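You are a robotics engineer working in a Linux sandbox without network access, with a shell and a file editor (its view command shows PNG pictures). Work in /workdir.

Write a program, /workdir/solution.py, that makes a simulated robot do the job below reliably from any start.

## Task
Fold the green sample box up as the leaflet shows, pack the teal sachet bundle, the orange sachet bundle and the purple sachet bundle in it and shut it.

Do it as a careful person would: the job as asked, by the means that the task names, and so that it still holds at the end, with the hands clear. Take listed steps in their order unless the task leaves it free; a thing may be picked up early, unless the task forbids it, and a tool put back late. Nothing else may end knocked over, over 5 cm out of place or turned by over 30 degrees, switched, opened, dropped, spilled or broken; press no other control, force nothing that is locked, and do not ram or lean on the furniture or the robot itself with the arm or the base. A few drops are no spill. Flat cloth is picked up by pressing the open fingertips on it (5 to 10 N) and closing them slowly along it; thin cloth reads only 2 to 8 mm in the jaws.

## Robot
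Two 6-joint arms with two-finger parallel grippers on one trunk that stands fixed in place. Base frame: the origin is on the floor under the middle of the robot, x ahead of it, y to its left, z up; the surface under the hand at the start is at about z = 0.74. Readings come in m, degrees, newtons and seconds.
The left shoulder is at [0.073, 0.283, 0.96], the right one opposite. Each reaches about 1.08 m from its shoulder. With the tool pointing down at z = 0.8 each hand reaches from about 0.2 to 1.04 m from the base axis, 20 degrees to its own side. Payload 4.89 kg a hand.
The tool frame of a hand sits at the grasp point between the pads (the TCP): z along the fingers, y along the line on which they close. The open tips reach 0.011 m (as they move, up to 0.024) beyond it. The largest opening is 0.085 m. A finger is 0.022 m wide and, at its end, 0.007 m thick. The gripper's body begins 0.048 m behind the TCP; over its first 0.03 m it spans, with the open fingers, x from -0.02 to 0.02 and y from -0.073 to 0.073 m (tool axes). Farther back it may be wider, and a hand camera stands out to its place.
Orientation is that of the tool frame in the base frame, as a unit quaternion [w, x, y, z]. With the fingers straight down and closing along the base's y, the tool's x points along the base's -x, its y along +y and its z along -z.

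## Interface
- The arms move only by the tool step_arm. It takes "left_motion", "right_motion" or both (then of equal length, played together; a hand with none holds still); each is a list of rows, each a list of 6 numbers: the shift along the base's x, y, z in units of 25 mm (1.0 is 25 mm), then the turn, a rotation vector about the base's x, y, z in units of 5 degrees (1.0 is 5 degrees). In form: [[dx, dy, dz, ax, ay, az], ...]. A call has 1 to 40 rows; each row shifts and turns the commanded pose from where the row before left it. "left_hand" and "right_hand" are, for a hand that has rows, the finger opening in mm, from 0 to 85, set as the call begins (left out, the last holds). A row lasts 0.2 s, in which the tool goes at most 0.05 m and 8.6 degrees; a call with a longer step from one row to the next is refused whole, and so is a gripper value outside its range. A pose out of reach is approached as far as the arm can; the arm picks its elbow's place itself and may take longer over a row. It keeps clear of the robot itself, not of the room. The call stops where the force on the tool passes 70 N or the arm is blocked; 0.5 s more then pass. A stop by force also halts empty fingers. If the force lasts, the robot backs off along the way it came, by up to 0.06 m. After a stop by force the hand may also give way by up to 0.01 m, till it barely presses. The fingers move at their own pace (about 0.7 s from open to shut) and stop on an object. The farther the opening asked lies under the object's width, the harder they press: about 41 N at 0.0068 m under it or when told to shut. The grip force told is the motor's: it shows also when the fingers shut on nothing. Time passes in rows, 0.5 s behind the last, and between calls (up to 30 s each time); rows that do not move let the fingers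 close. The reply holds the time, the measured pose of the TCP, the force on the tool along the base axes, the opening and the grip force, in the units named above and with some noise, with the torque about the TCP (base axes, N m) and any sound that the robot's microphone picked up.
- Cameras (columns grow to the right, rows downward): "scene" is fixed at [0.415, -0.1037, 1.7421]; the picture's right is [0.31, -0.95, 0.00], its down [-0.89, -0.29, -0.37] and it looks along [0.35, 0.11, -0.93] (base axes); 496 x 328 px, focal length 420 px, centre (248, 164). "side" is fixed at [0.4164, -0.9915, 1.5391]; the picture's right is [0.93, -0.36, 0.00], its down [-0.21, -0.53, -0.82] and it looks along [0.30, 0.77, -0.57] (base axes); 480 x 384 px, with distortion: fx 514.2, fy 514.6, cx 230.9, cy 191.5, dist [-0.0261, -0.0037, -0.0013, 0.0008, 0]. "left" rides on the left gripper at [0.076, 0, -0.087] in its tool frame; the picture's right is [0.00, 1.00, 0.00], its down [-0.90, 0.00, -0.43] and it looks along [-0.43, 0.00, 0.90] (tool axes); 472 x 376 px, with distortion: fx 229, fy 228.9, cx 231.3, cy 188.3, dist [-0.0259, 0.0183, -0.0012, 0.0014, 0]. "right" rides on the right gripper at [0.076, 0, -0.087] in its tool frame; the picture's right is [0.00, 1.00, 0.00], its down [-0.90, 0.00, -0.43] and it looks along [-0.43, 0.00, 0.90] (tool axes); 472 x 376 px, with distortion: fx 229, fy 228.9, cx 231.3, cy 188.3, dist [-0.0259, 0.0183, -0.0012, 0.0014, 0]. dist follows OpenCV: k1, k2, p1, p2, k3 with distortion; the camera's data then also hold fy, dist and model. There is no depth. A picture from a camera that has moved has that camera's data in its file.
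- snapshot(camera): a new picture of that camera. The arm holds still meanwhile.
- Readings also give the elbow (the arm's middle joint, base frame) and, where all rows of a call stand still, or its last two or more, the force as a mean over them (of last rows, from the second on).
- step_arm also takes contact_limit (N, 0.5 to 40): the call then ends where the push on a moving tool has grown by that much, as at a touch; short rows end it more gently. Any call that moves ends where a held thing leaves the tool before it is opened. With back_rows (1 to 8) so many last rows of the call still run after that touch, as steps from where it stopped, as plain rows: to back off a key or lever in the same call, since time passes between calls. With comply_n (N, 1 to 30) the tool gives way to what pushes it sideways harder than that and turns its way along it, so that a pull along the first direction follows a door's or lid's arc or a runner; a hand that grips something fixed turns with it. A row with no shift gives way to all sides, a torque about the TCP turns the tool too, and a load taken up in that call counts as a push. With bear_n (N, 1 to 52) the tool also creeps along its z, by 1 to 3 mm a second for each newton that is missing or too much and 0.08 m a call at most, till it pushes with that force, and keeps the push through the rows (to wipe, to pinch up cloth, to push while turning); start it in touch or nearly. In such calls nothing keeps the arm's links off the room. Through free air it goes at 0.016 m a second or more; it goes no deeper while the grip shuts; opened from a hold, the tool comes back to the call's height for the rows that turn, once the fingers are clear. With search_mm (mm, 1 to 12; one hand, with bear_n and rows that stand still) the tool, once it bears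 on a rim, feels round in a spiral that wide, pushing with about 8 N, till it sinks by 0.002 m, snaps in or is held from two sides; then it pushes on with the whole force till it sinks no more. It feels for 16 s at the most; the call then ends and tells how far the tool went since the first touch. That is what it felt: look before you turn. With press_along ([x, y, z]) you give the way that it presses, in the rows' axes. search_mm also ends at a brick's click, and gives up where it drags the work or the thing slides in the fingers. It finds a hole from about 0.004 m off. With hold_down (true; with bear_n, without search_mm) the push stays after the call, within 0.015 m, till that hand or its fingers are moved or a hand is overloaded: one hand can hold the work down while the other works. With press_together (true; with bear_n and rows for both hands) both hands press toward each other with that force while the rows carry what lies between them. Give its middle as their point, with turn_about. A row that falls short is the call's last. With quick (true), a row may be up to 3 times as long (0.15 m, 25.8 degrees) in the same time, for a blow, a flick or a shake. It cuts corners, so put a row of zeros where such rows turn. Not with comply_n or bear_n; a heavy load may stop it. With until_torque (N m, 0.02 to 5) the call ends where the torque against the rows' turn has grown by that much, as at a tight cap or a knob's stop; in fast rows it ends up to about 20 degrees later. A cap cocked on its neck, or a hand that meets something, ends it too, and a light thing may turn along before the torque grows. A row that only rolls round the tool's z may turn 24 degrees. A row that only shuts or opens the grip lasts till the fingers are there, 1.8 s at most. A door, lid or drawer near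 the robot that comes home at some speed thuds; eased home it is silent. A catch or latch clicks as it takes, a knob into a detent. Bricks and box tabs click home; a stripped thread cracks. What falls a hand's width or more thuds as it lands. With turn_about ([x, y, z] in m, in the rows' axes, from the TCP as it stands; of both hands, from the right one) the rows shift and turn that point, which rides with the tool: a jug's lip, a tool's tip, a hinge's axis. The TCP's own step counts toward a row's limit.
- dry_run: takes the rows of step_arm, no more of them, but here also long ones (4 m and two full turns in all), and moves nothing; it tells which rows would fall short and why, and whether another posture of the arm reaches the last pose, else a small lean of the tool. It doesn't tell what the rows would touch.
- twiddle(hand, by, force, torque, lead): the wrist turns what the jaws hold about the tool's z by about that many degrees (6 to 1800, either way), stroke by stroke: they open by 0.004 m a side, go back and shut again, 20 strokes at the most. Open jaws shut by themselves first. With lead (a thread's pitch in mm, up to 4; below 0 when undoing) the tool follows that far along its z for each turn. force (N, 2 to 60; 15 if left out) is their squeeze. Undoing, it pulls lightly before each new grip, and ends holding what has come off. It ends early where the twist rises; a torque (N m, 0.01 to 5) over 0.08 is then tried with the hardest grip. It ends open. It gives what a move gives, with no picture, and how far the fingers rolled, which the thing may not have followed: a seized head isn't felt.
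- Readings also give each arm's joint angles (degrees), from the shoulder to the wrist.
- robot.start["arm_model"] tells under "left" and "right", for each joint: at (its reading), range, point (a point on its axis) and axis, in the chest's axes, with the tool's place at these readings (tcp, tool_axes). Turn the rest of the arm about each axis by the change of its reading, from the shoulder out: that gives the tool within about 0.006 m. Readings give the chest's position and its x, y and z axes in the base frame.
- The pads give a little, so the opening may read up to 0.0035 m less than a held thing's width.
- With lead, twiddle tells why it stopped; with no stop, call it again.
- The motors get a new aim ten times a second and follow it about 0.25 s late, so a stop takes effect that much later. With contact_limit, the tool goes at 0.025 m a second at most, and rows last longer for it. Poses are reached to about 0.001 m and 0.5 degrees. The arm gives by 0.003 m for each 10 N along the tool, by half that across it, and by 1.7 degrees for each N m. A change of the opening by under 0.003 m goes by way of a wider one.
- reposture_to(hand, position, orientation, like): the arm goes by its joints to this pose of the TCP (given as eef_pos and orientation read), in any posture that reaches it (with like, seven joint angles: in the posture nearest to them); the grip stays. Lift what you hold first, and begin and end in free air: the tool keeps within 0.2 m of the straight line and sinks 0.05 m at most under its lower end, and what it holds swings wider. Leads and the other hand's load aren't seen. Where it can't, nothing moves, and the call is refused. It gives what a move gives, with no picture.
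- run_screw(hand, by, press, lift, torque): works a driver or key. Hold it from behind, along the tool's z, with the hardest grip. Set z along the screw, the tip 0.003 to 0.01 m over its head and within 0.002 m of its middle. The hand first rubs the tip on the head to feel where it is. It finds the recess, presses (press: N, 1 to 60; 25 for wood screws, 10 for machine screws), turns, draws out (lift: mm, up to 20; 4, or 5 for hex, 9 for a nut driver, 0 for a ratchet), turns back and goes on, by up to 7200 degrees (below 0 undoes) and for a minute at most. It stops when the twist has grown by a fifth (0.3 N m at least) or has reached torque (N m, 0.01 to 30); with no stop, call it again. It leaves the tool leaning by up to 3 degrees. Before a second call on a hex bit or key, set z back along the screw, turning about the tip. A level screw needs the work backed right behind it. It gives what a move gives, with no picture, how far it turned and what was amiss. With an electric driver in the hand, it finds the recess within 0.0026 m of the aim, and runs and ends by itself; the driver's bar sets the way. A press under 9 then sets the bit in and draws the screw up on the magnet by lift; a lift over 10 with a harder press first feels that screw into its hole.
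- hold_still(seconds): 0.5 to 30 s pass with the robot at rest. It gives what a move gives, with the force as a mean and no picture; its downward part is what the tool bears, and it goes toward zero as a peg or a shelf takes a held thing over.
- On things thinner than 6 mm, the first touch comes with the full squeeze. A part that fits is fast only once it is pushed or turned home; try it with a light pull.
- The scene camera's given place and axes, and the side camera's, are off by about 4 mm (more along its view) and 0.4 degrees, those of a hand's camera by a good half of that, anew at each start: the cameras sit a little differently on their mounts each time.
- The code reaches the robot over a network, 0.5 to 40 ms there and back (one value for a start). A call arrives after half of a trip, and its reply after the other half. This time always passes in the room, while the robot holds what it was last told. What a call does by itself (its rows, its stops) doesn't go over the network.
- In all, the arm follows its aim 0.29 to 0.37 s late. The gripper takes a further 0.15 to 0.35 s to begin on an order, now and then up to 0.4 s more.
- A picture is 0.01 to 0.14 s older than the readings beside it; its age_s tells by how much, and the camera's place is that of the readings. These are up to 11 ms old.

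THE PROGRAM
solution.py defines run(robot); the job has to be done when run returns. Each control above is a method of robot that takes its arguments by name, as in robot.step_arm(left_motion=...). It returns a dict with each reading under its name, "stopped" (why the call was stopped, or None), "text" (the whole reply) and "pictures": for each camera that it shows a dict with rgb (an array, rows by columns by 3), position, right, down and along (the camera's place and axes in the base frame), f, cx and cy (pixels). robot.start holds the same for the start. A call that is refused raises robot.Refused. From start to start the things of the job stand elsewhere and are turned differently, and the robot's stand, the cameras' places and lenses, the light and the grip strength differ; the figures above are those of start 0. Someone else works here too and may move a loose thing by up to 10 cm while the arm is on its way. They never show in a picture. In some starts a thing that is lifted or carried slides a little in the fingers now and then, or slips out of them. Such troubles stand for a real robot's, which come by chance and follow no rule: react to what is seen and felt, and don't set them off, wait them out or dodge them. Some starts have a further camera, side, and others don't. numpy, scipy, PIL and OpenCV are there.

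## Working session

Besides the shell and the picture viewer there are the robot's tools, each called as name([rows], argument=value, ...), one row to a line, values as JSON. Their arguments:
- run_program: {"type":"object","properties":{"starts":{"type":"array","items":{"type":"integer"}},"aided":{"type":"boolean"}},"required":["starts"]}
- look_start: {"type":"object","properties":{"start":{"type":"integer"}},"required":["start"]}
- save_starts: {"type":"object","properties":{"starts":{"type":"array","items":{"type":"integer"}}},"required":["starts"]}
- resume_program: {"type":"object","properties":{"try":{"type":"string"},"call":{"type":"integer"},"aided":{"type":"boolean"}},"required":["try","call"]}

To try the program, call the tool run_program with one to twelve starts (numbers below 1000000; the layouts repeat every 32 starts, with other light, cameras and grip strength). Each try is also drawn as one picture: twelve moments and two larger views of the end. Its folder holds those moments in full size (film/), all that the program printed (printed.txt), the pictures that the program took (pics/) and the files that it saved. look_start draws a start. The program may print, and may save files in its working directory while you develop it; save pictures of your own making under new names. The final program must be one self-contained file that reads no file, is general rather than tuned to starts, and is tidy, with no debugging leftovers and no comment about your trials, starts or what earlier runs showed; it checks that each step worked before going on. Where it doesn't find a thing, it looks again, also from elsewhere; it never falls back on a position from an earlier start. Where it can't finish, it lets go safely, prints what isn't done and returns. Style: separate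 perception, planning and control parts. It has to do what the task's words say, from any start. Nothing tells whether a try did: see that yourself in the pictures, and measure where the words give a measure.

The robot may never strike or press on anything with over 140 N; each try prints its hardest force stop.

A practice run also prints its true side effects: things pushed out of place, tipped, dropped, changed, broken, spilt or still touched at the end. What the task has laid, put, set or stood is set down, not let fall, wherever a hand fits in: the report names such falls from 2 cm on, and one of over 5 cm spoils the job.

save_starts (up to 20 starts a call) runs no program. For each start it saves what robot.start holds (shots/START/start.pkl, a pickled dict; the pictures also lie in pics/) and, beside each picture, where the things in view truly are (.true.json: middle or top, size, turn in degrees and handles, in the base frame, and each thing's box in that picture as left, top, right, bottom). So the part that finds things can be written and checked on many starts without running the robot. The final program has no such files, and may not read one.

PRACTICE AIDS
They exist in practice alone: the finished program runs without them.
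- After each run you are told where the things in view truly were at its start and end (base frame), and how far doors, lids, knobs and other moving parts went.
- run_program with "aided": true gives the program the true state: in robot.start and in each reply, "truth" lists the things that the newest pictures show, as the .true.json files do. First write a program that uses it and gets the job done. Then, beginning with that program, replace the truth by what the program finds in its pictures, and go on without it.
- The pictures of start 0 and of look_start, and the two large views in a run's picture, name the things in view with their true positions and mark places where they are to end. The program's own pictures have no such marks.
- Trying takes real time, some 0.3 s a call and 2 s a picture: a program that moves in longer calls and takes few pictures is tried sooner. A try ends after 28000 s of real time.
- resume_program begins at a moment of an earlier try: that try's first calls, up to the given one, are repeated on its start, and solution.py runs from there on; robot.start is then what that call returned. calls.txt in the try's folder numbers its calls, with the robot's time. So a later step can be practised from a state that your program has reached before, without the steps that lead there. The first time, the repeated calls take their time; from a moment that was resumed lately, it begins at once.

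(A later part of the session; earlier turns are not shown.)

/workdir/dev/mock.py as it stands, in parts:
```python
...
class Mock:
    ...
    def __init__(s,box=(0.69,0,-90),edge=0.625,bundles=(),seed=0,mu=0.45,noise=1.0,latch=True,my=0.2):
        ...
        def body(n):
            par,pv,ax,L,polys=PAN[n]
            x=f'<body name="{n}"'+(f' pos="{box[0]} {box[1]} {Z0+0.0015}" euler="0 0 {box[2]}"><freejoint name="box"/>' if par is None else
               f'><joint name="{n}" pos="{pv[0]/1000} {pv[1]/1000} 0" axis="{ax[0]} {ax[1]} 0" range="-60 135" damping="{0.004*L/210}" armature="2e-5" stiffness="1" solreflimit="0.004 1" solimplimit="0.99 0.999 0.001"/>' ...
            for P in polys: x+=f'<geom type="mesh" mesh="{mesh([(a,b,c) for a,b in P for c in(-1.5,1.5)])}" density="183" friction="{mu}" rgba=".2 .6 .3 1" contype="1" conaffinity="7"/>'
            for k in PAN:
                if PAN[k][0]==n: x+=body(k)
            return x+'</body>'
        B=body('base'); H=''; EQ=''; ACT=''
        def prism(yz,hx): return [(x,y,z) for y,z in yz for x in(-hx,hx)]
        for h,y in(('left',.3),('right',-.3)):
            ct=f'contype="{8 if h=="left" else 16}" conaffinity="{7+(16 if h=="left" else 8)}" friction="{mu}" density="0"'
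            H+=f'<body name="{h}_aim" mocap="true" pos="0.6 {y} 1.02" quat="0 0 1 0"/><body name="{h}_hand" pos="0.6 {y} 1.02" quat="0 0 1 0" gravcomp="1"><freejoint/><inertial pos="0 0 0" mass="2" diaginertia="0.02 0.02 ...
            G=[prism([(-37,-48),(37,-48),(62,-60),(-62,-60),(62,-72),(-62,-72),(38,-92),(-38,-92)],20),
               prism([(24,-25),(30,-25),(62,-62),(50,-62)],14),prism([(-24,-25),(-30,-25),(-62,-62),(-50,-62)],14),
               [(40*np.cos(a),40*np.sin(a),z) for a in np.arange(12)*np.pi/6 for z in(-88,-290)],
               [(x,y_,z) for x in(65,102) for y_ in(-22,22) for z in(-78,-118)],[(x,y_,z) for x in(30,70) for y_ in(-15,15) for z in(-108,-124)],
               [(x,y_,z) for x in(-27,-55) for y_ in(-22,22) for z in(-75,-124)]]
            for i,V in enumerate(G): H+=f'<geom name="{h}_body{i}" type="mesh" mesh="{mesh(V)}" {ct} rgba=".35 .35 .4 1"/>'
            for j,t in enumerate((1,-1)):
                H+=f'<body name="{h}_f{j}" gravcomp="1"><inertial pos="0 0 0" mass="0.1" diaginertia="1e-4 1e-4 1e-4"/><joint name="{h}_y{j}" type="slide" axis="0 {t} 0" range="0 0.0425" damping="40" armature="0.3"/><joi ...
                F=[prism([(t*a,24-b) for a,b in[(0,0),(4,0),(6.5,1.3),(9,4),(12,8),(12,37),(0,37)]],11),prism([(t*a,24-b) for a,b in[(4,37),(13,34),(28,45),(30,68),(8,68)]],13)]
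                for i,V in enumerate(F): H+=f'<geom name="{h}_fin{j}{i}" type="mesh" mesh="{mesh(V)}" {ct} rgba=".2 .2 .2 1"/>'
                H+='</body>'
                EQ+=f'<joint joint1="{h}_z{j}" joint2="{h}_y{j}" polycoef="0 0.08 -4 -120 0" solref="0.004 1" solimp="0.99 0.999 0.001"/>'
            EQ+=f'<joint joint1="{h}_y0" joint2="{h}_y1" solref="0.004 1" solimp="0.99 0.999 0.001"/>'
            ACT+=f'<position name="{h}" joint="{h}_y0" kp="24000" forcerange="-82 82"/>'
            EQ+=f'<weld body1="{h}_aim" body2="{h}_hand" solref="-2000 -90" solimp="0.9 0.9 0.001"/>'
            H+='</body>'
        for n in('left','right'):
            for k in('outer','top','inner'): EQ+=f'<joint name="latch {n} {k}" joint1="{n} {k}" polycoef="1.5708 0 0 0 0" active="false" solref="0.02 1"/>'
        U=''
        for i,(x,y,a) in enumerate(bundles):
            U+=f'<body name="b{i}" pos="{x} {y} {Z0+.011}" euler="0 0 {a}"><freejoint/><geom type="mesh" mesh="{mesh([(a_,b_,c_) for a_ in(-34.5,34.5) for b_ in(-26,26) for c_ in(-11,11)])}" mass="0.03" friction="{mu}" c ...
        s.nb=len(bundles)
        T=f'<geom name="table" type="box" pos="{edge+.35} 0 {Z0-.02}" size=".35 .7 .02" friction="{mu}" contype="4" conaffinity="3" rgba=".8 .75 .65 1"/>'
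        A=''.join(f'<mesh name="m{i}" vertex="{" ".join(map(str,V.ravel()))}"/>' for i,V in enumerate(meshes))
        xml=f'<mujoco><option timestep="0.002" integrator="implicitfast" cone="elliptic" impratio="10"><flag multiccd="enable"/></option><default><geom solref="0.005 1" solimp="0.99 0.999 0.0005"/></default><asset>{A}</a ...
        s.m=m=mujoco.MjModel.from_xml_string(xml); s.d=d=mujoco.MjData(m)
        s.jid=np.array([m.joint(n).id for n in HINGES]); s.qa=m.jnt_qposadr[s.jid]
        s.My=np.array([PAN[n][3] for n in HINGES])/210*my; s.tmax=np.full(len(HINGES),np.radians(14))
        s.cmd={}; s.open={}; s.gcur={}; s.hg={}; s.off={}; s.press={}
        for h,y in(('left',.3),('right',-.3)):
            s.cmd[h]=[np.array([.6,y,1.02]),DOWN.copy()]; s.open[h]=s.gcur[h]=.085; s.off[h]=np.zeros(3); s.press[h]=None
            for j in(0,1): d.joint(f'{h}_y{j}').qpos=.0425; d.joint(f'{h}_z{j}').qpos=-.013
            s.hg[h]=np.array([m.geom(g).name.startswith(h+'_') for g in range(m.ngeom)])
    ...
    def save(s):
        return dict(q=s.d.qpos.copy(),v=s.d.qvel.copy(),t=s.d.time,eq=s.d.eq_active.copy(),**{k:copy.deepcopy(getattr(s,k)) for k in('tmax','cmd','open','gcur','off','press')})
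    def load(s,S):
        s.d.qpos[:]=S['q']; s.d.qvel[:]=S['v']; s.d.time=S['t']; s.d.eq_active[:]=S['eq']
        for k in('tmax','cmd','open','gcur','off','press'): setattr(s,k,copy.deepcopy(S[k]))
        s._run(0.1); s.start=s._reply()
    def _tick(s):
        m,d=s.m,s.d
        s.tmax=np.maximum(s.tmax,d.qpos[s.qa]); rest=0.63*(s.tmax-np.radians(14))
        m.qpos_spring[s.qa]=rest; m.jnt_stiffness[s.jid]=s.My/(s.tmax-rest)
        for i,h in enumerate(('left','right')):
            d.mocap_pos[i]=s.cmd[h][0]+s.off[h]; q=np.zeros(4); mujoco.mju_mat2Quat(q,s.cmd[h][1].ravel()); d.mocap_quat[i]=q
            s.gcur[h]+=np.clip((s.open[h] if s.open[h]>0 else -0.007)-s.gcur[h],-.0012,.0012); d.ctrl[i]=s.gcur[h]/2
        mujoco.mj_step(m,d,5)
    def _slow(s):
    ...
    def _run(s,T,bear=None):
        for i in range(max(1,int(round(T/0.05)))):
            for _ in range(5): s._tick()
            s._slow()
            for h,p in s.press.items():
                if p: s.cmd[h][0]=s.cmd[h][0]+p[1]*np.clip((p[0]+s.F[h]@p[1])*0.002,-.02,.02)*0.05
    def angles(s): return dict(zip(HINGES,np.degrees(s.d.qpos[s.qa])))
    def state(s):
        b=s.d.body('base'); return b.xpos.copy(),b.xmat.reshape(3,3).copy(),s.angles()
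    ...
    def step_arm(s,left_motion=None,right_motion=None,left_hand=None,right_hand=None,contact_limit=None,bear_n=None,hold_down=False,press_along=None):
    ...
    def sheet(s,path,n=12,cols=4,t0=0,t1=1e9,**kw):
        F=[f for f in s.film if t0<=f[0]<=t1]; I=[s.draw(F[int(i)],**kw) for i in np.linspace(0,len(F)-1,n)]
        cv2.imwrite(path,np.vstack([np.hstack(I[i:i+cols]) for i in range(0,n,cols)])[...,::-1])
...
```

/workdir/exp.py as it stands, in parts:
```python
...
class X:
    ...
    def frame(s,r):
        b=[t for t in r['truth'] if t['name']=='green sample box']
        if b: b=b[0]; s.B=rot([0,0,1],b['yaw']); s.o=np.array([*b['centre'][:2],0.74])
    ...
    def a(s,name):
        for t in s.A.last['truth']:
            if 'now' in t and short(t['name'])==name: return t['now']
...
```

```bash
cd /workdir && for r in 012 013 014 015; do echo "== $r"; cat runs/${r}_start*/solution.py | tail -n +3; tail -n 12 runs/${r}_start*/printed.txt | cut -c1-170; done
```

```text
== 012
def run(robot):
    x=X(robot); A=x.A
    RL=rot([0,1,0],-35)@DOWN
    RF=rot([0,0,1],90)@DOWN
    A.go(left=x.tip(-50,0,40,RL),right=x.tip(40,-126,40,RF),lh=85,rh=0)
    x.hold2('left',-40,0,RL,40)
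    h='right'
    d=list(x.B@[0,1,0])
    for pre,step in ((1.0,3),(1.5,5),(2.5,8)):
        x.frame(A.last)
        x.go(h,[(40,-123,40,RF),(40,-123,8,RF)]); x.go(h,[(40,-123,-4,RF)],v=0.002,contact_limit=2); x.show('touch',h)
        x.rel(h,[(0,1,0)]*12,contact_limit=5); x.show('side',h)
        zs=np.arange(0,25,step); ys=55-np.sqrt(55**2-zs**2)
        x.rel(h,[(0,pre,0),(0,0,0)]+[(0,b,a) for a,b in zip(np.diff(zs),np.diff(ys))]); x.show('lift',h)
        if 'fw' in x.angs() and float(x.angs().split('fw=')[1].split()[0])>10: break
    x.show('l','left')
    for yy in (-95,-80,-60,-45,-30):
        x.go(h,[(40,yy,30,RF)],v=0.005); x.still(h,6); x.show('push',h)
        x.go(h,[(40,-120,30,RF)],v=0.02); x.show('   back',h)
    for i in range(2):
        A.last=robot.hold_still(seconds=5); x.show('wait','left')
31 push r [ 39.7 -94.1  29.9] F [ 0.1  0.  -0. ]   (array([0., 0., 1.]), -75.0, 0)
32    back r [  39.3 -121.4   30.7] F [ 1.  -0.1 -1.3]   (array([0., 0., 1.]), -75.0, 0)
36 push r [ 40.2 -79.2  29.4] F [-0.2 -0.1  0.1]   (array([0., 0., 1.]), -75.0, 0)
38    back r [  41.7 -120.8   30.2] F [0.1 0.2 0.7]   (array([0., 1., 1.]), -75.0, 0)
42 push r [ 39.4 -58.4  30.1] F [ 0.1 -0.1 -0.1]   (array([0., 1., 1.]), -75.0, 0)
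44    back r [  40.4 -119.8   29.6] F [-0.1 -0.2  0.2]   (array([0., 1., 1.]), -75.0, 0)
49 push r [ 40.  -47.2  28.3] F [-0.1  0.   0.1]   (array([0., 1., 1.]), -75.0, 0)
51    back r [  38.7 -119.2   30.1] F [-0.3  0.3 -0.4]   (array([0., 1., 1.]), -75.0, 0)
57 push r [ 41.6 -31.2  32.8] F [0.  0.2 0.3]   (array([0., 1., 1.]), -75.0, 0)
58    back r [  39.2 -117.9   27.9] F [ 0.  -0.7  0.4]   (array([0., 1., 1.]), -75.0, 0)
64 wait l [-29.7   2.9  -2.2] F [-1.5 -3.8 40.1]   (array([0., 1., 1.]), -75.0, 0)
70 wait l [-29.7   2.9  -2.2] F [-1.3 -3.6 40.2]   (array([0., 1., 1.]), -75.0, 0)
== 013
def run(robot):
    x=X(robot); A=x.A
    RL=rot([0,1,0],-40)@DOWN
    RF=rot([0,0,1],90)@DOWN
    A.go(left=x.tip(-50,0,40,RL),right=x.tip(70,-126,40,RF),lh=85,rh=0)
    x.hold2('left',-30,0,RL,45)
    h='right'
    for part,lean,N,step in (('n',0,6,1),('n',0,6,4),('n',0,12,4),('n',-8,8,4),('n',5,8,4),('p',5,6,1),('p',5,6,4),('p',5,12,4),('p',15,8,4),('p',25,8,4),('p',15,4,1)):
        x.frame(A.last); d=list(x.B@[0,1,0])
        R=rot([1,0,0],lean)@(RF if part=='n' else DOWN)
        # contact corner relative to the closed tip
        c=np.array([0,11,0.]) if part=='n' else np.array([0,-42.5,13.1])
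        c=rot([1,0,0],lean)@c
        def at(y,z): return (70,y-c[1],z-c[2],R)
        x.go(h,[at(-112,25)],rh=0 if part=='n' else 85); x.go(h,[at(-111,8)]); x.go(h,[at(-111,-4)],v=0.002,contact_limit=2)
        z0=(x.at(h)+c)[2]
        x.rel(h,[(0,0,0.4)]); z1=(x.at(h)+c)[2]
        x.still(h,10,bear_n=N,press_along=d); q=x.at(h)+c; out=f'{part} lean{lean} N{N} step{step} z0 {z0:.1f} {z1:.1f} | y{q[1]:.1f} z{q[2]:.1f} F{(x.B.T@A.last["right_force"]).round(1)} a{x.a("fw")}'
        for k in range(3):
            x.rel(h,[(0,0,step)]*(4//step),bear_n=N,press_along=d); q=x.at(h)+c
            out+=f' | y{q[1]:.1f} z{q[2]:.1f} F{(x.B.T@A.last["right_force"]).round(0)} a{x.a("fw")}'
            if x.a('fw')<q[2]-4: break
        x.go(h,[at(-116,25)]); print(out,'rest',x.a('fw'))
        if x.a('fw')>0.3:
            x.go(h,[at(-98,25)]); x.go(h,[at(-98,0)],v=0.004,contact_limit=8); x.go(h,[at(-98,25)])
7 hold l [-19.8   2.2  -0.7] F [-2.4 -4.  30.4]   (array([0., 0., 1.]), -75.0, 0)
n lean0 N6 step1 z0 0.0 0.5 | y-106.2 z1.0 F[ 0.8 -5.8  1.4] a0.0 | y-105.9 z3.8 F[ 1. -6. -0.] a3.1 | y-105.4 z6.9 F[ 1. -5. -1.] a5.4 | y-102.6 z12.8 F[1. 0. 0.] a0.2 r
n lean0 N6 step4 z0 -0.1 0.3 | y-105.5 z0.4 F[-0.9 -5.2  1.6] a0.0 | y-105.4 z3.4 F[-2. -4. -1.] a3.2 | y-105.1 z6.6 F[ 1. -5. -2.] a6.4 | y-102.8 z12.1 F[-0.  0. -0.] a0
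n lean0 N12 step4 z0 -0.2 -0.2 | y-105.8 z0.0 F[  1.9 -12.6   3.9] a0.1 | y-105.5 z2.1 F[ 2. -9. -2.] a2.5 | y-104.9 z6.0 F[  2. -10.  -1.] a6.3 | y-104.2 z9.3 F[-0. -9. 
n lean-8 N8 step4 z0 -0.1 0.3 | y-106.4 z-0.1 F[-0.8 -8.6  3.1] a0.0 | y-106.1 z2.6 F[ 0. -7. -0.] a2.7 | y-105.7 z6.3 F[ 1. -5. -2.] a6.5 | y-103.2 z12.3 F[ 0. -1.  1.] 
n lean5 N8 step4 z0 2.0 2.1 | y-105.8 z1.9 F[ 2.  -9.6  0.3] a0.0 | y-105.5 z4.8 F[ 1. -7. -0.] a3.0 | y-105.1 z8.6 F[ 1. -7. -1.] a7.2 | y-102.5 z14.5 F[ 0.  0. -0.] a0.
p lean5 N6 step1 z0 0.1 0.6 | y-105.4 z0.6 F[ 2.5 -3.3  0.4] a0.2 | y-105.0 z3.3 F[ 2. -6. -0.] a3.2 | y-104.6 z6.5 F[ 1. -6. -2.] a6.5 | y-102.2 z12.2 F[ 0. -0. -0.] a0.
p lean5 N6 step4 z0 0.2 0.3 | y-101.9 z2.6 F[ 0.6 -3.9  5.4] a0.0 | y-100.3 z4.1 F[-0.  0.  0.] a0.0 rest 0.0
p lean5 N12 step4 z0 0.4 0.4 | y-104.6 z-0.4 F[  2.2 -12.8   1.8] a0.0 | y-104.1 z3.0 F[  3. -12.  -2.] a3.3 | y-103.8 z6.4 F[ 2. -9. -0.] a6.7 | y-103.2 z9.7 F[ 1. -9. -
p lean15 N8 step4 z0 1.3 1.6 | y-99.3 z3.6 F[-0.7 -2.1  4.8] a0.0 | y-97.7 z5.6 F[0. 1. 0.] a0.0 rest 0.0
p lean25 N8 step4 z0 2.4 2.5 | y-100.4 z4.1 F[-0.2 -2.9  4.7] a0.0 | y-98.5 z6.1 F[ 0. -0. -0.] a0.0 rest 0.0
p lean15 N4 step1 z0 1.1 1.6 | y-104.2 z3.1 F[ 0.6 -1.3  2.9] a0.0 | y-101.3 z5.6 F[ 1. -1.  0.] a0.0 rest 0.0
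== 014
def run(robot):
    x=X(robot); A=x.A
    RL=rot([0,1,0],-40)@DOWN
    R=rot([0,0,1],90)@DOWN
    A.go(left=x.tip(-50,10,40,RL),right=x.tip(60,-126,40,R),lh=85,rh=0)
    x.hold2('left',-30,10,RL,45)
    h='right'; c=np.array([0,11,0.])
    def at(y,z,R=R): return (60,y-11,z,R)
    def rep(tag):
        q=x.at(h)+c; F=x.B.T@A.last.get('right_mean force',A.last['right_force']); a=x.a('fw')
        M=(-F[2]*(-(q[1]+51.5))+(-F[1])*(q[2]-1.5))/1000
        print(f'{A.last["time"]:.0f} {tag} y{q[1]:.1f} z{q[2]:.1f} F{F.round(1)} a{a} M{M:.3f}')
    x.go(h,[at(-111,8)]); x.go(h,[at(-111,-4)],v=0.002,contact_limit=2); x.rel(h,[(0,0,0.2)])
    N=18
    x.still(h,10,bear_n=N,press_along=list(x.B@[0,1,0])); rep('bear')
    for t in range(0,40,5):
        a=np.radians([t,t+2.5,t+5]); d=np.c_[0*a,-55*np.cos(a),55*np.sin(a)]
        x.rel(h,list(np.diff(d,axis=0))+[(0,0,0)]*3,bear_n=N,press_along=list(x.B@[0,np.cos(a[1]),-np.sin(a[1])])); rep('arc')
        if x.a('fw')<t-3: break
    q=x.at(h)+c
    x.go(h,[at(-115,q[2])]); rep('free'); x.frame(A.last)
    A.last=robot.hold_still(seconds=5); rep('wait')
    if x.a('fw')<4: return
    x.go(h,[at(-115,1)]); x.go(h,[at(-98,1),at(-95,10),at(-90,25)],v=0.004); rep('in')
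    for yy in (-75,-62,-53,-45,-37,-30):
        x.go(h,[at(yy,25)],v=0.005); x.still(h,5); rep('push')
        x.go(h,[at(-90,25)],v=0.02); rep('   back')
    for i in range(4):
        A.last=robot.hold_still(seconds=[2,5,15,30][i]); rep('wait')
7 hold l [-20.3  11.2  -0.6] F [-2.6 -5.9 30.5]   (array([0., 0., 1.]), -75.0, 0)
14 bear y-102.0 z0.2 F[  2.6 -13.2   5. ] a0.0 M-0.271
15 arc y-100.1 z2.0 F[  5.4 -15.7  -0. ] a1.5 M0.009
17 arc y-98.2 z6.3 F[  5.3 -15.9  -0.4] a5.7 M0.094
18 arc y-95.2 z10.4 F[  5.  -16.3  -0.1] a8.8 M0.151
20 arc y-93.1 z15.1 F[  5.4 -16.7  -0.6] a13.6 M0.255
22 arc y-72.4 z16.3 F[-0.1  0.2  0. ] a0.0 M-0.004
23 free y-114.4 z16.5 F[-1.2  0.1  0.3] a0.0 M-0.021
28 wait y-125.8 z16.5 F[ 0.   0.1 -0.1] a0.0 M0.004
== 015
def run(robot):
    x=X(robot); A=x.A
    h='right'
    x.slide(h,(0,30),(0.65,0.0),-90)
    RL=rot([0,1,0],-40)@DOWN
    R=rot([1,0,0],30)@rot([0,0,1],90)@DOWN
    x.sync(h); A.go(right=x.tip(60,-135,60,R),rh=0)
    A.go(left=x.tip(-50,20,40,RL),lh=85)
    x.hold2('left',-30,20,RL,45)
    c=rot([1,0,0],30)@np.array([0,11,0.])
    def at(y,z,R=R): return (60,y-c[1],z-c[2],R)
    def rep(tag,name='fw'):
        q=x.at(h)+c; F=x.B.T@A.last.get('right_mean force',A.last['right_force']); a=x.a(name)
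        M=(-F[2]*(-(q[1]+51.5))+(-F[1])*(q[2]-1.5))/1000
        print(f'{A.last["time"]:.0f} {tag} y{q[1]:.1f} z{q[2]:.1f} F{F.round(1)} a{a} M{M:.3f}')
    x.go(h,[at(-120,-12),at(-98,-12)])
    for t in (15,20,25,30,40,55,70,90):
        ts=np.radians(np.linspace(0,t,6)); pts=[at(-51.5-48*np.cos(a)-1.5*np.sin(a),1.5+48*np.sin(a)-1.5*np.cos(a)) for a in ts]
        x.go(h,pts,v=0.01); x.still(h,5); rep('push')
        x.go(h,pts[::-1]+[at(-99,-6)],v=0.02); rep('      back')
    A.last=robot.hold_still(seconds=10); rep('wait'); x.frame(A.last); x.show('l','left')
    x.sync('left'); p,Rr=A.cmd['left']; A.go(left=[(p+[0,0,0.05],Rr),(p+[0,0.25,0.15],Rr)])
    x.go(h,[at(-135,-6),at(-135,100)])
    def grip(t,r=22,dz=0):
        a=np.radians(t); return (40,-51.5-r*np.cos(a),1.5+r*np.sin(a)+dz,rot([1,0,0],90-t)@DOWN@rot([0,0,1],-90*0))
    G=lambda t,r=22,dz=0: (lambda w:(w[0],w[1],w[2],w[3]))(grip(t,r,dz))
    for t in (100,110,120,130,140):
        x.frame(A.last); a0=x.a('fw')
        x.go(h,[G(a0,75)],rh=35); x.go(h,[G(a0)],v=0.02); x.go(h,[G(a0)]); x.still(h,6,right_hand=0)
        x.go(h,[G(a,22,-2) for a in np.linspace(a0,t,8)],w=5); x.still(h,4); x.show('bent',h); print('   M',x.B.T@A.last['right_moment'],A.last['right_opening'])
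        x.go(h,[G(a,22,-1) for a in np.linspace(t,t-25,4)],w=5); x.show('   ret',h)
        x.still(h,5,right_hand=35); x.go(h,[G(t-25,75)]); x.show('   free',h)
    A.last=robot.hold_still(seconds=20); x.show('wait',h)
   M [-0.0104 -0.0489  0.05  ] 0.0029
128    ret r [ 39.4 -48.5  23.8] F [ 1.7 -1.1 12.7]  fw=95.0 (array([-2.,  1.,  1.]), -78.0, 0)
132    free r [ 40.3 -44.3  71.8] F [0.8 0.1 0.8]  fw=66.5 (array([-1., 10.,  2.]), -77.0, 0)
142 bent r [ 41.4 -38.3  18.4] F [-0.1 -0.6  1.6]  fw=129.7 (array([-0., -1.,  2.]), -77.0, 0)
   M [ 0.066  -0.0255  0.02  ] 0.0027
144    ret r [ 39.4 -46.7  22.7] F [-0.3  1.5  4. ]  fw=104.9 (array([-1., -1.,  1.]), -77.0, 0)
148    free r [ 41.5 -30.3  72.4] F [-1.1 -0.2 -0.2]  fw=72.9 (array([-2., 11.,  2.]), -76.0, 0)
159 bent r [ 41.6 -38.1  17.4] F [-0.   1.   4.8]  fw=134.8 (array([ 1., -2.,  1.]), -76.0, 0)
   M [ 0.0533  0.0485 -0.01  ] 0.0028
160    ret r [ 41.6 -39.2  17.4] F [-0.   2.3  5.2]  fw=135.0 (array([ 2., -4.,  1.]), -76.0, 0)
164    free r [ 39.5 -21.2  66.3] F [0.3 0.1 0. ]  fw=78.2 (array([ 2., 20.,  2.]), -74.0, 0)
184 wait r [ 39.  -21.   66.6] F [ 0.1  0.1 -0. ]  fw=78.2 (array([ 2., 20.,  2.]), -74.0, 0)
```

```bash
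mkdir -p /workdir/src && cd /workdir && sed -i 's/timestep="0.002"/timestep="0.0033334" jacobian="sparse"/; s/mujoco.mj_step(m,d,5)/mujoco.mj_step(m,d,3)/; s/solref="0.005 1"/solref="0.007 1"/; s/solref="0.004 1"/solref="0.007 1"/g; s/solreflimit="0.004 1"/solreflimit="0.007 1"/; s/solimp="0.99 0.999 0.0005"/solimp="0.995 0.9995 0.0005"/; s/kp="24000"/kp="12000"/' dev/mock.py
cat > src/a_geometry.py <<'E'
"""Fold the green sample box, pack the three sachet bundles in it and shut it.

Lengths are in millimetres and angles in degrees; only Hands and Picture see the robot's own units.
The box frame has its origin on the table under the middle of the box's floor, X along the long
side, Y toward the lid and Z up.
"""
from dataclasses import dataclass, field

import cv2
import numpy as np
from scipy.spatial.transform import Rotation

# ======================================================================================
# Geometry
# ======================================================================================

X_AXIS, Y_AXIS, Z_AXIS = np.eye(3)
SIDE = {"left": -1, "right": 1}          # sign of X on that side of the box
OTHER = {"left": "right", "right": "left"}


def turn(axis, degrees):
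    return Rotation.from_rotvec(np.asarray(axis, float) * np.radians(degrees)).as_matrix()


def sin(degrees):
    return np.sin(np.radians(degrees))


def cos(degrees):
    return np.cos(np.radians(degrees))


def wrap(degrees, period=360.0):
    return (degrees + period / 2) % period - period / 2


def steps(first, last, size):
    """Evenly spaced values from first to last, at most size apart."""
    return np.linspace(first, last, int(np.ceil(abs(last - first) / size)) + 1)


class Pose:
    """A rigid placement: position p and rotation matrix R."""

    def __init__(self, p=(0, 0, 0), R=np.eye(3)):
        self.p, self.R = np.array(p, float), np.array(R, float)

    def __matmul__(self, other):
        return Pose(self.p + self.R @ other.p, self.R @ other.R)

    def __call__(self, points):
        return np.asarray(points, float) @ self.R.T + self.p

    def inverse(self):
        return Pose(-self.R.T @ self.p, self.R.T)

    def shifted(self, x=0.0, y=0.0, z=0.0):
        return Pose(self.p + (x, y, z), self.R)

    def along(self, distance):
        """Moved along its own z: for a tool, the way that the fingers point."""
        return Pose(self.p + self.R[:, 2] * distance, self.R)

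    @property
    def yaw(self):
        return np.degrees(np.arctan2(self.R[1, 0], self.R[0, 0]))


def lying(x, y, z, yaw):
    return Pose((x, y, z), turn(Z_AXIS, yaw))


def about(point, axis, degrees):
    """The motion that turns things about a line."""
    R = turn(axis, degrees)
    return Pose(np.asarray(point, float) - R @ point, R)


# ======================================================================================
# The things of the job
# ======================================================================================

CARD = 3.0                                # thickness; the creases lie at half of it
HALF_WIDTH, HALF_DEPTH, WALL = 108.3, 51.5, 55.0
EAR_X, WING_X, LID_LENGTH = 105.0, 97.0, 99.6
BUNDLE = np.array([69.0, 52.0, 22.0])


@dataclass
class Panel:
    parent: str
    pivot: tuple                          # a point of its crease on the flat blank
    axis: tuple                           # folding up is positive about it
    outline: list


def rectangle(x0, x1, y0, y1):
    return [(x0, y0), (x1, y0), (x1, y1), (x0, y1)]


def blank_panels():
    """The panels of the blank, each after its parent."""
    top = HALF_DEPTH + WALL
    panels = {
        "floor": Panel("", (0, 0), (1, 0), rectangle(-HALF_WIDTH, HALF_WIDTH, -HALF_DEPTH, HALF_DEPTH)),
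        "front": Panel("floor", (0, -HALF_DEPTH), (-1, 0), rectangle(-EAR_X, EAR_X, -top, -HALF_DEPTH)),
        "back": Panel("floor", (0, HALF_DEPTH), (1, 0), rectangle(-EAR_X, EAR_X, HALF_DEPTH, top)),
        "lid": Panel("back", (0, top), (1, 0), rectangle(-WING_X, WING_X, top, top + LID_LENGTH)),
        "flap": Panel("lid", (0, top + LID_LENGTH), (1, 0),
                      [(-93, 206.1), (93, 206.1), (93, 236), (87, 250), (73, 256), (-73, 256), (-87, 250), (-93, 236)]),
    }
    for side, s in SIDE.items():
        def add(name, parent, x, outline):
            panels[f"{side} {name}"] = Panel(parent, (s * x, 0), (0, -s), [(s * u, v) for u, v in outline])

        for wall, t in (("front", -1), ("back", 1)):
            add(f"{wall} ear", wall, EAR_X, [(105, t * 55), (153, t * 55), (153, t * 90), (128, t * 104), (105, t * 104)])
        add("outer", "floor", HALF_WIDTH, rectangle(HALF_WIDTH, 163.4, -52.5, 52.5))
        add("top", f"{side} outer", 163.4, rectangle(163.4, 170, -48.5, 48.5))
        add("inner", f"{side} top", 170, [(170, -48.5), (224, -46), (224, 46), (170, 48.5)])
        add("wing", "lid", WING_X, [(97, 109), (112, 114), (125, 126), (135, 139), (144, 152), (144, 185), (97, 200)])
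    return panels


PANELS = blank_panels()
CREASES = [name for name in PANELS if name != "floor"]


@dataclass
class Box:
    """Where the box is and how far each crease is folded."""
    pose: Pose
    angles: dict = field(default_factory=lambda: dict.fromkeys(CREASES, 0.0))

    def placements(self):
        """For each panel, the motion from its place on the flat blank to where it is now."""
        placed = {"floor": self.pose}
        for name in CREASES:
            panel = PANELS[name]
            placed[name] = placed[panel.parent] @ about((*panel.pivot, CARD / 2), (*panel.axis, 0), self.angles[name])
        return placed


class Unfinished(Exception):
    """The job cannot be carried on; the text tells why."""
E
cat > src/c_control.py <<'E'
# ======================================================================================
# Control
# ======================================================================================

class Hands:
    """Leads the two tools along paths, which are lists of poses of the TCP in the base frame."""

    def __init__(self, robot):
        self.robot = robot
        self.reply = robot.start
        self.aim = {hand: self.pose(hand) for hand in SIDE}

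    def pose(self, hand):
        w, x, y, z = self.reply[f"{hand}_orientation"]
        return Pose(np.array(self.reply[f"{hand}_eef_pos"]) * 1000, Rotation.from_quat([x, y, z, w]).as_matrix())

    def opening(self, hand):
        return self.reply[f"{hand}_opening"] * 1000

    def force(self, hand):
        return np.array(self.reply.get(f"{hand}_mean force", self.reply[f"{hand}_force"]))

    def _call(self, rows, grips, **options):
        arguments = {f"{hand}_motion": np.asarray(motion, float).tolist() for hand, motion in rows.items()}
        arguments.update({f"{hand}_hand": float(width) for hand, width in grips.items()})
        self.reply = self.robot.step_arm(**arguments, **options)
        for hand in rows:
            if self.reply["stopped"] or np.linalg.norm(self.force(hand)) < 2.5:
                self.aim[hand] = self.pose(hand)
        return self.reply["stopped"]

    def follow(self, paths, speed=40.0, swing=8.0, grips=None, **options):
        """Runs paths of equal length together, by at most speed mm and swing degrees a row.

        Returns why the robot stopped on the way, or None.
        """
        rows = {hand: [] for hand in paths}
        last = {hand: self.aim[hand] for hand in paths}
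        for poses in zip(*paths.values()):
            legs = {hand: np.r_[pose.p - last[hand].p, Rotation.from_matrix(pose.R @ last[hand].R.T).as_rotvec(degrees=True)]
                    for hand, pose in zip(paths, poses)}
            longest = max(max(np.linalg.norm(leg[:3]) / speed, np.linalg.norm(leg[3:]) / swing) for leg in legs.values())
            count = max(1, int(np.ceil(longest - 0.02)))
            for hand, leg in legs.items():
                rows[hand] += [leg / count / (25, 25, 25, 5, 5, 5)] * count
            last = dict(zip(paths, poses))
        self.aim.update(last)
        total = len(next(iter(rows.values())))
        for first in range(0, total, 40):
            stopped = self._call({hand: motion[first:first + 40] for hand, motion in rows.items()}, grips or {}, **options)
            if stopped:
                return stopped
        self.aim.update({hand: last[hand] for hand in paths if np.linalg.norm(self.force(hand)) >= 2.5})
        return None

    def move(self, hand, *path, grip=None, **how):
        return self.follow({hand: list(path)}, grips=None if grip is None else {hand: grip}, **how)

    def grip(self, hand, width, rows=4):
        self._call({hand: np.zeros((rows, 6))}, {hand: width})

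    def touch_down(self, hand, pose, beyond=8.0, limit=3.0):
        """Lowers the tool to a pose and a little beyond; tells whether it met something."""
        return self.move(hand, pose.shifted(z=-beyond), speed=3.0, contact_limit=limit) is not None

    def hold_down(self, hand, force):
        """Keeps the tool pushing straight down till that hand is moved again."""
        self._call({hand: np.zeros((8, 6))}, {}, bear_n=force, hold_down=True, press_along=[0, 0, -1])
        self.aim[hand] = self.pose(hand)
E
cat > src/d_planning.py <<'E'
# ======================================================================================
# Planning: tool poses in the box frame
# ======================================================================================

def tip_length(opening):
    """How far the fingertips reach beyond the TCP."""
    return np.interp(opening, [0, 20, 40, 60, 85], [24, 24, 22.4, 19, 10.9])


def facing(spin=0.0, lean_x=0.0, lean_y=0.0):
    """A tool that points down and leans toward X and Y. Unspun, it closes along X with its camera toward -Y."""
    up = np.array([np.tan(np.radians(lean_x)), np.tan(np.radians(lean_y)), 1.0])
    lean = Rotation.align_vectors([up], [Z_AXIS])[0].as_matrix()
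    return lean @ turn(Z_AXIS, spin) @ np.array([[0, -1, 0], [-1, 0, 0], [0, 0, -1]])


def tips(x, y, z, R, opening=0.0):
    """The tool pose that has the middle between the fingertips at a point."""
    return Pose((x, y, z), R).along(-tip_length(opening))


def pushing(point, normal, R, opening=0.0):
    """The tool pose at which a fingertip touches a surface at a point; normal looks at the finger."""
    toward = -R.T @ normal
    corner = np.array([11 * np.tanh(4 * toward[0]), (opening / 2 + 5) * np.tanh(8 * toward[1]), tip_length(opening) - 4])
    return Pose(np.asarray(point) - R @ corner + 4 * np.linalg.norm(toward[1:]) * np.asarray(normal), R)


def panel_push(name, point, angles, R, opening=0.0):
    """The tool pose that pushes on the outside of a panel, at a point of the flat blank, with creases at these angles."""
    box = Box(Pose())
    box.angles.update(angles)
    placed = box.placements()[name]
    return pushing(placed((*point, 0)), -placed.R[:, 2], R, opening)


def front_pinch(hand, angle, x, height=24.0):
    """The tool pose that has the front wall between its pads."""
    upright = tips(x, -HALF_DEPTH, height, facing(90 * SIDE[hand]))
    return about((0, -HALF_DEPTH, CARD / 2), X_AXIS, 90 - angle) @ upright


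def resting(hand):
    """Beside the box and above it, with the camera turned to it."""
    return tips(230 * SIDE[hand], -40, 170, facing())
E
cat > src/e_job.py <<'E'
# ======================================================================================
# The job
# ======================================================================================

class Job:
    def __init__(self, robot):
        self.hands = Hands(robot)
        self.eyes = Eyes(robot)
        self.box = None

    def go(self, hand, *path, **how):
        """Moves a hand along poses given in the box frame."""
        return self.hands.move(hand, *(self.box.pose @ pose for pose in path), **how)

    def go_both(self, left, right, **how):
        return self.hands.follow({"left": [self.box.pose @ pose for pose in left],
                                  "right": [self.box.pose @ pose for pose in right]}, **how)

    def here(self, hand):
        return self.box.pose.inverse() @ self.hands.aim[hand]

    def look(self):
        self.box = self.eyes.box()

    def hold(self, hand, x, y, R, opening=85, force=35, over=80):
        """Pins the card to the table with two fingertips."""
        pose = tips(x, y, CARD, R, opening)
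        self.go(hand, pose.shifted(z=over), grip=opening)
        self.go(hand, pose.shifted(z=10), speed=20)
        self.hands.touch_down(hand, self.box.pose @ pose)
        self.hands.hold_down(hand, force)

    def fold_front(self):
        R = facing(0, 10, -30)
        arc = [panel_push("front", (50, -97), {"front": angle}, R) for angle in steps(-15, 139, 5)]
        self.go("right", arc[0].shifted(y=-35, z=80), grip=0)
        self.hold("left", -35, 8, facing())
        self.go("right", arc[0].shifted(y=-35), arc[0], speed=15)
        self.go("right", *arc)
        self.mark("front bent")
        self.go("right", *arc[:15:-1])
        self.go("right", arc[16].shifted(y=-25, z=70), resting("right"))
        self.go("left", self.here("left").shifted(z=90))

    def pinch_front(self, hand, x):
        angle = self.box.angles["front"]
        pose = front_pinch(hand, angle, x)
        self.go(hand, pose.along(-65), grip=35)
        self.go(hand, pose, speed=20)
        self.hands.grip(hand, 0)

    def fold_back(self):
        R = facing(-90, 55)
        def behind(angle):
            return about((0, HALF_DEPTH, CARD / 2), X_AXIS, angle)((65, 222, -24))
        def sweep(first, last):
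            return [tips(*behind(angle), R) for angle in steps(first, last, 5)]
        self.go("right", tips(150, 222, 120, R), grip=0)
        self.pinch_front("left", -20)
        self.go("left", front_pinch("left", 70, -20).shifted(z=25), front_pinch("left", 50, -20).shifted(z=65), speed=10, swing=4)
        self.mark("lifted")
        self.go("right", tips(175, 222, 13, R), tips(65, 222, 13, R), speed=20)
        self.go("left", front_pinch("left", 55, -20).shifted(z=1), speed=10, swing=4)
        self.mark("set down")
        self.hands.grip("left", 35, 2)
        self.go("left", self.here("left").along(-60))
        self.hold("left", -20, -5, facing(), over=100)
        self.mark("held")
        self.go("right", *sweep(13, 88), *sweep(88, 40))
        self.go("left", self.here("left").shifted(z=90))
        self.mark("first sweep")
        self.look()
        self.hold("left", -185, 0, facing(-90, -20), opening=60, over=95)
        self.go("right", *sweep(40, 146))
        self.mark("back bent")
        self.go("right", *sweep(146, 70))
        self.go("right", self.here("right").shifted(x=130), resting("right"))

    def fold_ears(self, hand):
        s = SIDE[hand]
        for wall, t in (("front", -1), ("back", 1)):
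            R = facing(90 * s, 35 * s, -12)
            name = f"{hand} {wall} ear"
            arc = [panel_push(name, (141 * s, 76 * t), {wall: np.interp(angle, [0, 60, 135], [self.box.angles[wall], 88, 74]), name: angle}, R)
                   for angle in steps(-15, 140, 8)]
            self.go(hand, arc[0].shifted(x=55 * s, z=60), arc[0].shifted(x=40 * s), arc[0], grip=0, speed=25)
            self.go(hand, *arc)
            self.mark(name)
            self.go(hand, *arc[:9:-1], arc[9].shifted(x=45 * s, z=50))

    def fold_side(self, hand):
        s, holder = SIDE[hand], OTHER[hand]
        R = facing(0, 40 * s)
        outer, top, inner = (f"{hand} {part}" for part in ("outer", "top", "inner"))
        self.go(hand, tips(260 * s, -10, 60, R), tips(260 * s, -10, 8, R), grip=0)
        x = -35 * s
        self.pinch_front(holder, x)
        self.go(holder, front_pinch(holder, 65, x).shifted(z=50), speed=10, swing=4)
        self.go(hand, tips(205 * s, -10, 8, R), speed=20)
        self.mark("under")
        self.go(holder, front_pinch(holder, 88, x).shifted(z=-2), speed=10, swing=4)
        self.mark("down")
        self.go(hand, *[panel_push(inner, (200 * s, -10), {outer: angle}, facing(0, np.interp(angle, [30, 90], [40, 15]) * s)) for angle in steps(10, 92, 6)])
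        self.mark("raised")
        self.go(hand, *[panel_push(inner, (198 * s, -3), {outer: 92, top: angle * 0.6, inner: angle * 0.4}, facing(0, np.interp(angle, [0, 80], [15, 0]) * s)) for angle in steps(0, 100, 8)])
        self.mark("over")
        self.go(hand, tips(95 * s, 0, 54, facing()), grip=32, speed=6)
        self.mark("straddle")
        self.go(hand, tips(95 * s, 0, 24, facing()), speed=5)
        self.mark("descend")
        self.go(hand, tips(100 * s, 0, 24, facing()), grip=22)
        self.go(hand, tips(105 * s, 0, 24, facing()), grip=12)
        self.mark("closing")
        self.hands.grip(hand, 0)
        self.mark("squeezed")
        self.hands.grip(hand, 22, 2)
        self.go(hand, tips(105 * s, 0, 90, facing()), resting(hand))
        self.hands.grip(holder, 30, 2)
        self.go(holder, self.here(holder).along(-70), resting(holder))
        self.mark("side done")
E
cat > dev/build.py <<'E'
import glob,sys
def source(extra=''):
    return '\n\n'.join(open(f).read() for f in sorted(glob.glob('/workdir/src/*.py')))+extra
def module():
    ns={'__name__':'sol'}; import types; m=types.ModuleType('sol'); sys.modules['sol']=m
    for f in sorted(glob.glob('/workdir/src/*.py')): exec(compile(open(f).read(),f,'exec'),m.__dict__)
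    return m
if __name__=='__main__': open('/workdir/solution.py','w').write(source())
E
cat > dev/mk.py <<'E'
"""harness: job on the mock with true state"""
import sys,pickle,time; sys.path.insert(0,'/workdir/dev')
import numpy as np, build, mock
np.set_printoptions(precision=1,suppress=True,linewidth=160)
S=build.module()
def ab(n): return ''.join(w[0] for w in n.split()) if ' ' in n else n
class TEyes:
    err=0.8
    def __init__(s,robot): s.r=robot
    def box(s,*a,**k):
        p,R,A=s.r.state(); g=s.r.rng; y=np.degrees(np.arctan2(R[1,0],R[0,0]))
        return S.Box(S.lying(*(p[:2]*1000+g.normal(0,s.err,2)),740,y+g.normal(0,.3*s.err)),{k:v+g.normal(0,s.err) for k,v in A.items()})
S.Eyes=TEyes
def mark(j,tag):
    r=j.hands.robot; p,R,A=r.state(); B=j.box.pose
    d=B.inverse()(p*1000)-[0,0,1.5]; Q=B.R.T@R
    if not getattr(j,'quiet',0): print(f'{r.d.time:4.0f} {tag:14s} d{d} rpy{S.Rotation.from_matrix(Q).as_rotvec(degrees=True)}',' '.join(f'{ab(k)}={v:.0f}' for k,v in A.items() if abs(v)>2.5),'FL',B.R.T@r.F['left'],'FR',B.R.T@r.F['right'])
    r.tag=tag
S.Job.mark=mark
def setup(load=None,**kw):
    r=mock.Mock(**kw); r.film_dt=.25
    if load: r.load(pickle.load(open(f'/workdir/dev/st_{load}.pkl','rb')))
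    j=S.Job(r); j.look(); return r,j
def keep(r,name): pickle.dump(r.save(),open(f'/workdir/dev/st_{name}.pkl','wb'))
def hits(r):
    for k,v in r.hits.items():
        if v>0: print('  hit',k,v)
    r.hits={}
E
cat > /tmp/t1.py <<'E'
import sys; sys.path.insert(0,'/workdir/dev')
from mk import *
t=time.time()
r,j=setup(box=(0.692,0,-90))
j.fold_front(); j.look(); j.mark('S1'); keep(r,'S1'); hits(r); t1=r.d.time
j.fold_back(); j.look(); j.mark('S2'); keep(r,'S2'); hits(r)
r.sheet('/workdir/dev/a.png',12,t0=t1,az=215,scale=700)
print(time.time()-t)
E
python3 /tmp/t1.py
```

```text
  19 front bent     d[-1.3 11.6  0.1] rpy[ 0.  -0.1  2.5] front=125 FL [-0.3  0.3 35.3] FR [ 0.1 -4.3  1.9]
  26 S1             d[-0.1  1.6  0.1] rpy[0.1 0.  0. ] front=71 FL [0. 0. 0.] FR [0. 0. 0.]
  36 lifted         d[-0.8  2.1 62.1] rpy[-0.4 -0.6 -0.5] front=51 FL [ 0.6 10.6  1.8] FR [0. 0. 0.]
  41 set down       d[-13.6  31.8  17.9] rpy[20.1  1.2  6.7] front=44 back=-3 FL [-1.4 -2.1  4.9] FR [1.2 0.5 0.2]
  51 held           d[-34.8  11.    0.1] rpy[ 0.1  0.  15.2] front=71 back=4 lid=3 rw=9 FL [-0.8  0.7 30.6] FR [ 3.2  1.4 -0.6]
  58 first sweep    d[-35.   10.9   0. ] rpy[ 0.   0.  15.2] front=71 FL [0. 0. 0.] FR [0. 0. 0.]
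  70 back bent      d[-0.3  2.6  0.1] rpy[-0.  0.  0.] front=71 FL [ 0.9 -1.9 36.9] FR [0. 0. 0.]
  78 S2             d[-0.3 -0.6  0.1] rpy[0.  0.  0.4] front=71 FL [-0.1  1.4 22.4] FR [0. 0. 0.]
  hit ('lifted', 'right_body2', 'right wing') 2.4
  hit ('lifted', 'right_body0', 'right wing') 3.2
  hit ('set down', 'right_body0', 'right wing') 1.1
  hit ('set down', 'right_body2', 'right wing') 0.6
  hit ('set down', 'right_fin11', 'right wing') 0.4
16.243794918060303
```

View /workdir/dev/a.png

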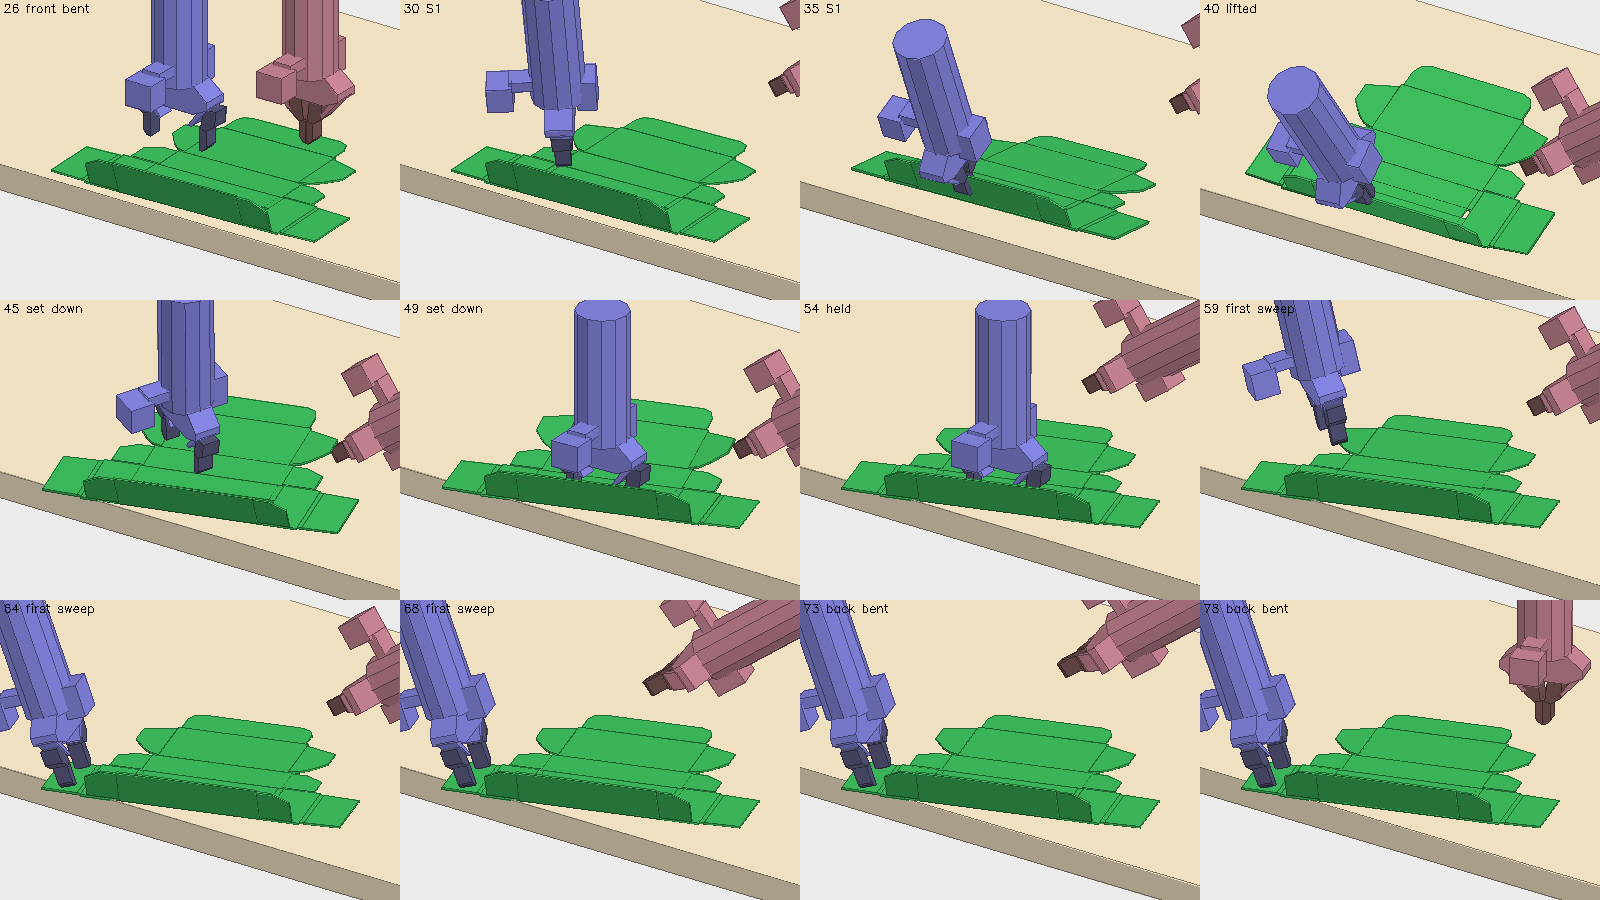

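```bash
cd /workdir && sed -i 's/impratio="10"/impratio="30" noslip_iterations="2"/; s/diaginertia="0.02 0.02 0.02"/diaginertia="0.1 0.1 0.1"/' dev/mock.py && python3 - <<'E'
import sys,time; sys.path.insert(0,'dev')
from mock import *
r=Mock(); b=r.d.body('left_hand'); p=b.xpos.copy(); R=b.xmat.copy().reshape(3,3)
r.d.xfrc_applied[b.id]=[10,0,0,0,0,1]; t=time.time(); r._run(3); print((b.xpos-p)*1000,Rot.from_matrix(b.xmat.reshape(3,3)@R.T).as_rotvec(degrees=True),time.time()-t)
E
python3 - <<'E'
import re
p='/workdir/src/e_job.py'; s=open(p).read()
s=s.replace("R = facing(-90, 55)","R = facing(-90, 55, 20)").replace("(65, 222, -24)","(65, 226, -24)")
s=s.replace("tips(150, 222, 120, R)","tips(150, 240, 120, R)").replace("tips(175, 222, 13, R), tips(65, 222, 13, R)","tips(150, 240, 15, R), tips(65, 226, 15, R)")
open(p,'w').write(s)
E
python3 /tmp/t1.py
```

```text
[ 3.55071290e+00 -2.39225306e-09 -9.27345589e-05] [ 9.74217108e-10 -2.86238023e-09  1.75970415e+00] 1.3742213249206543
  19 front bent     d[-1.6  8.7  0.1] rpy[ 0.  -0.   2.1] front=128 FL [-0.1  0.3 35.1] FR [ 0.3 -4.3  1.8]
  26 S1             d[-0.1  1.6  0.1] rpy[0.1 0.  0. ] front=72 FL [0. 0. 0.] FR [0. 0. 0.]
  36 lifted         d[-1.1  2.7 64.2] rpy[ 1.8 -0.5 -0.3] front=53 FL [ 0.4 10.7  2.2] FR [0. 0. 0.]
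  41 set down       d[-3.5 12.2  9.1] rpy[10.2  0.   0.3] front=53 FL [ -2.5 -15.5  27.2] FR [3.2 3.  0.4]
  50 held           d[-7.2  9.9  0.1] rpy[ 0.1 -0.   2.5] front=72 back=9 lid=7 FL [-0.3  1.  34.9] FR [ 0.7  0.5 -0.9]
  57 first sweep    d[-10.6  -2.4   0.1] rpy[-0.  -0.  -1.3] front=72 back=38 FL [0. 0. 0.] FR [ 0.1  0.1 -0.1]
  70 back bent      d[-0.9  1.5  0. ] rpy[ 0.   0.  -0.1] front=72 back=134 lid=11 FL [-0.4 -0.1 37.8] FR [0.1 0.2 1.1]
  78 S2             d[-0.2 -0.6  0.1] rpy[-0.   0.1  0.4] front=72 back=73 FL [-0.4 -0.  36.1] FR [0. 0. 0.]
  hit ('lifted', 'right_body2', 'right wing') 30.9
  hit ('lifted', 'right_fin11', 'flap') 1.0
  hit ('set down', 'right_fin11', 'flap') 0.8
  hit ('set down', 'right_body2', 'right wing') 4.9
  hit ('first sweep', 'right_fin11', 'flap') 5.2
23.132444620132446
```

```bash
cd /workdir && sed -i 's/timestep="0.0033334"/timestep="0.002"/; s/mujoco.mj_step(m,d,3)/mujoco.mj_step(m,d,5)/; s/impratio="30" noslip_iterations="2"/impratio="30"/; s/solimp="0.995 0.9995 0.0005"/solimp="0.99 0.998 0.0005"/' dev/mock.py && python3 - <<'E'
import re
p='/workdir/src/e_job.py'; s=open(p).read()
s=s.replace("R = facing(-90, 55, 20)","R = facing(0, 52)").replace("(65, 226, -24)","(70, 224, -27)")
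s=s.replace("tips(150, 240, 120, R)","tips(150, 224, 120, R)").replace("tips(150, 240, 15, R), tips(65, 226, 15, R)","tips(150, 224, 18, R), tips(70, 224, 18, R)")
s=s.replace("""        R = facing(0, 10, -30)
        arc = [panel_push("front", (50, -97), {"front": angle}, R) for angle in steps(-15, 139, 5)]""","""        arc = [panel_push("front", (50, -97), {"front": angle}, facing(0, 8, np.interp(angle, [20, 100], [-48, -28])))
               for angle in steps(-15, 140, 5)]""")
open(p,'w').write(s)
E
python3 /tmp/t1.py
```

```text
  19 front bent     d[-0.1  2.6  0. ] rpy[-0.  -0.   0.7] front=135 FL [-0.3  0.3 35.7] FR [ 0.2 -6.7  3.1]
  25 S1             d[-0.2  1.5  0. ] rpy[0. 0. 0.] front=76 FL [0. 0. 0.] FR [0. 0. 0.]
  35 lifted         d[-1.   0.5 68. ] rpy[ 4.6 -0.6 -0.3] front=55 FL [-0.4 -9.5 -3.7] FR [0. 0. 0.]
  40 set down       d[-2.2 -2.2 13.1] rpy[14.2  0.   0.8] front=69 FL [-2.1 -0.1  0.3] FR [0. 0. 0.]
  49 held           d[-4.3 -0.2  0.1] rpy[ 0.  -0.1  1.9] front=76 back=10 lid=8 FL [-0.   0.5 34. ] FR [ 0.3  0.3 -1. ]
  56 first sweep    d[-4.2 -0.2  0.1] rpy[ 0.  -0.1  1.9] front=76 back=39 FL [0. 0. 0.] FR [ 0.1  0.1 -0.1]
  69 back bent      d[-0.8  1.3  0.1] rpy[ 0.   0.1 -0.4] front=76 back=132 lid=11 FL [ 0.2 -0.2 35. ] FR [0.  0.2 1.1]
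  75 S2             d[-0.2 -0.6  0.1] rpy[0.  0.1 0.4] front=76 back=73 FL [-0.8 -0.  36.7] FR [0. 0. 0.]
  hit ('lifted', 'right_body1', 'flap') 4.0
  hit ('lifted', 'right_body4', 'right wing') 1.1
  hit ('lifted', 'right_fin01', 'flap') 1.5
  hit ('set down', 'right_fin01', 'flap') 0.7
  hit ('first sweep', 'right_fin01', 'flap') 1.0
25.44794797897339
```

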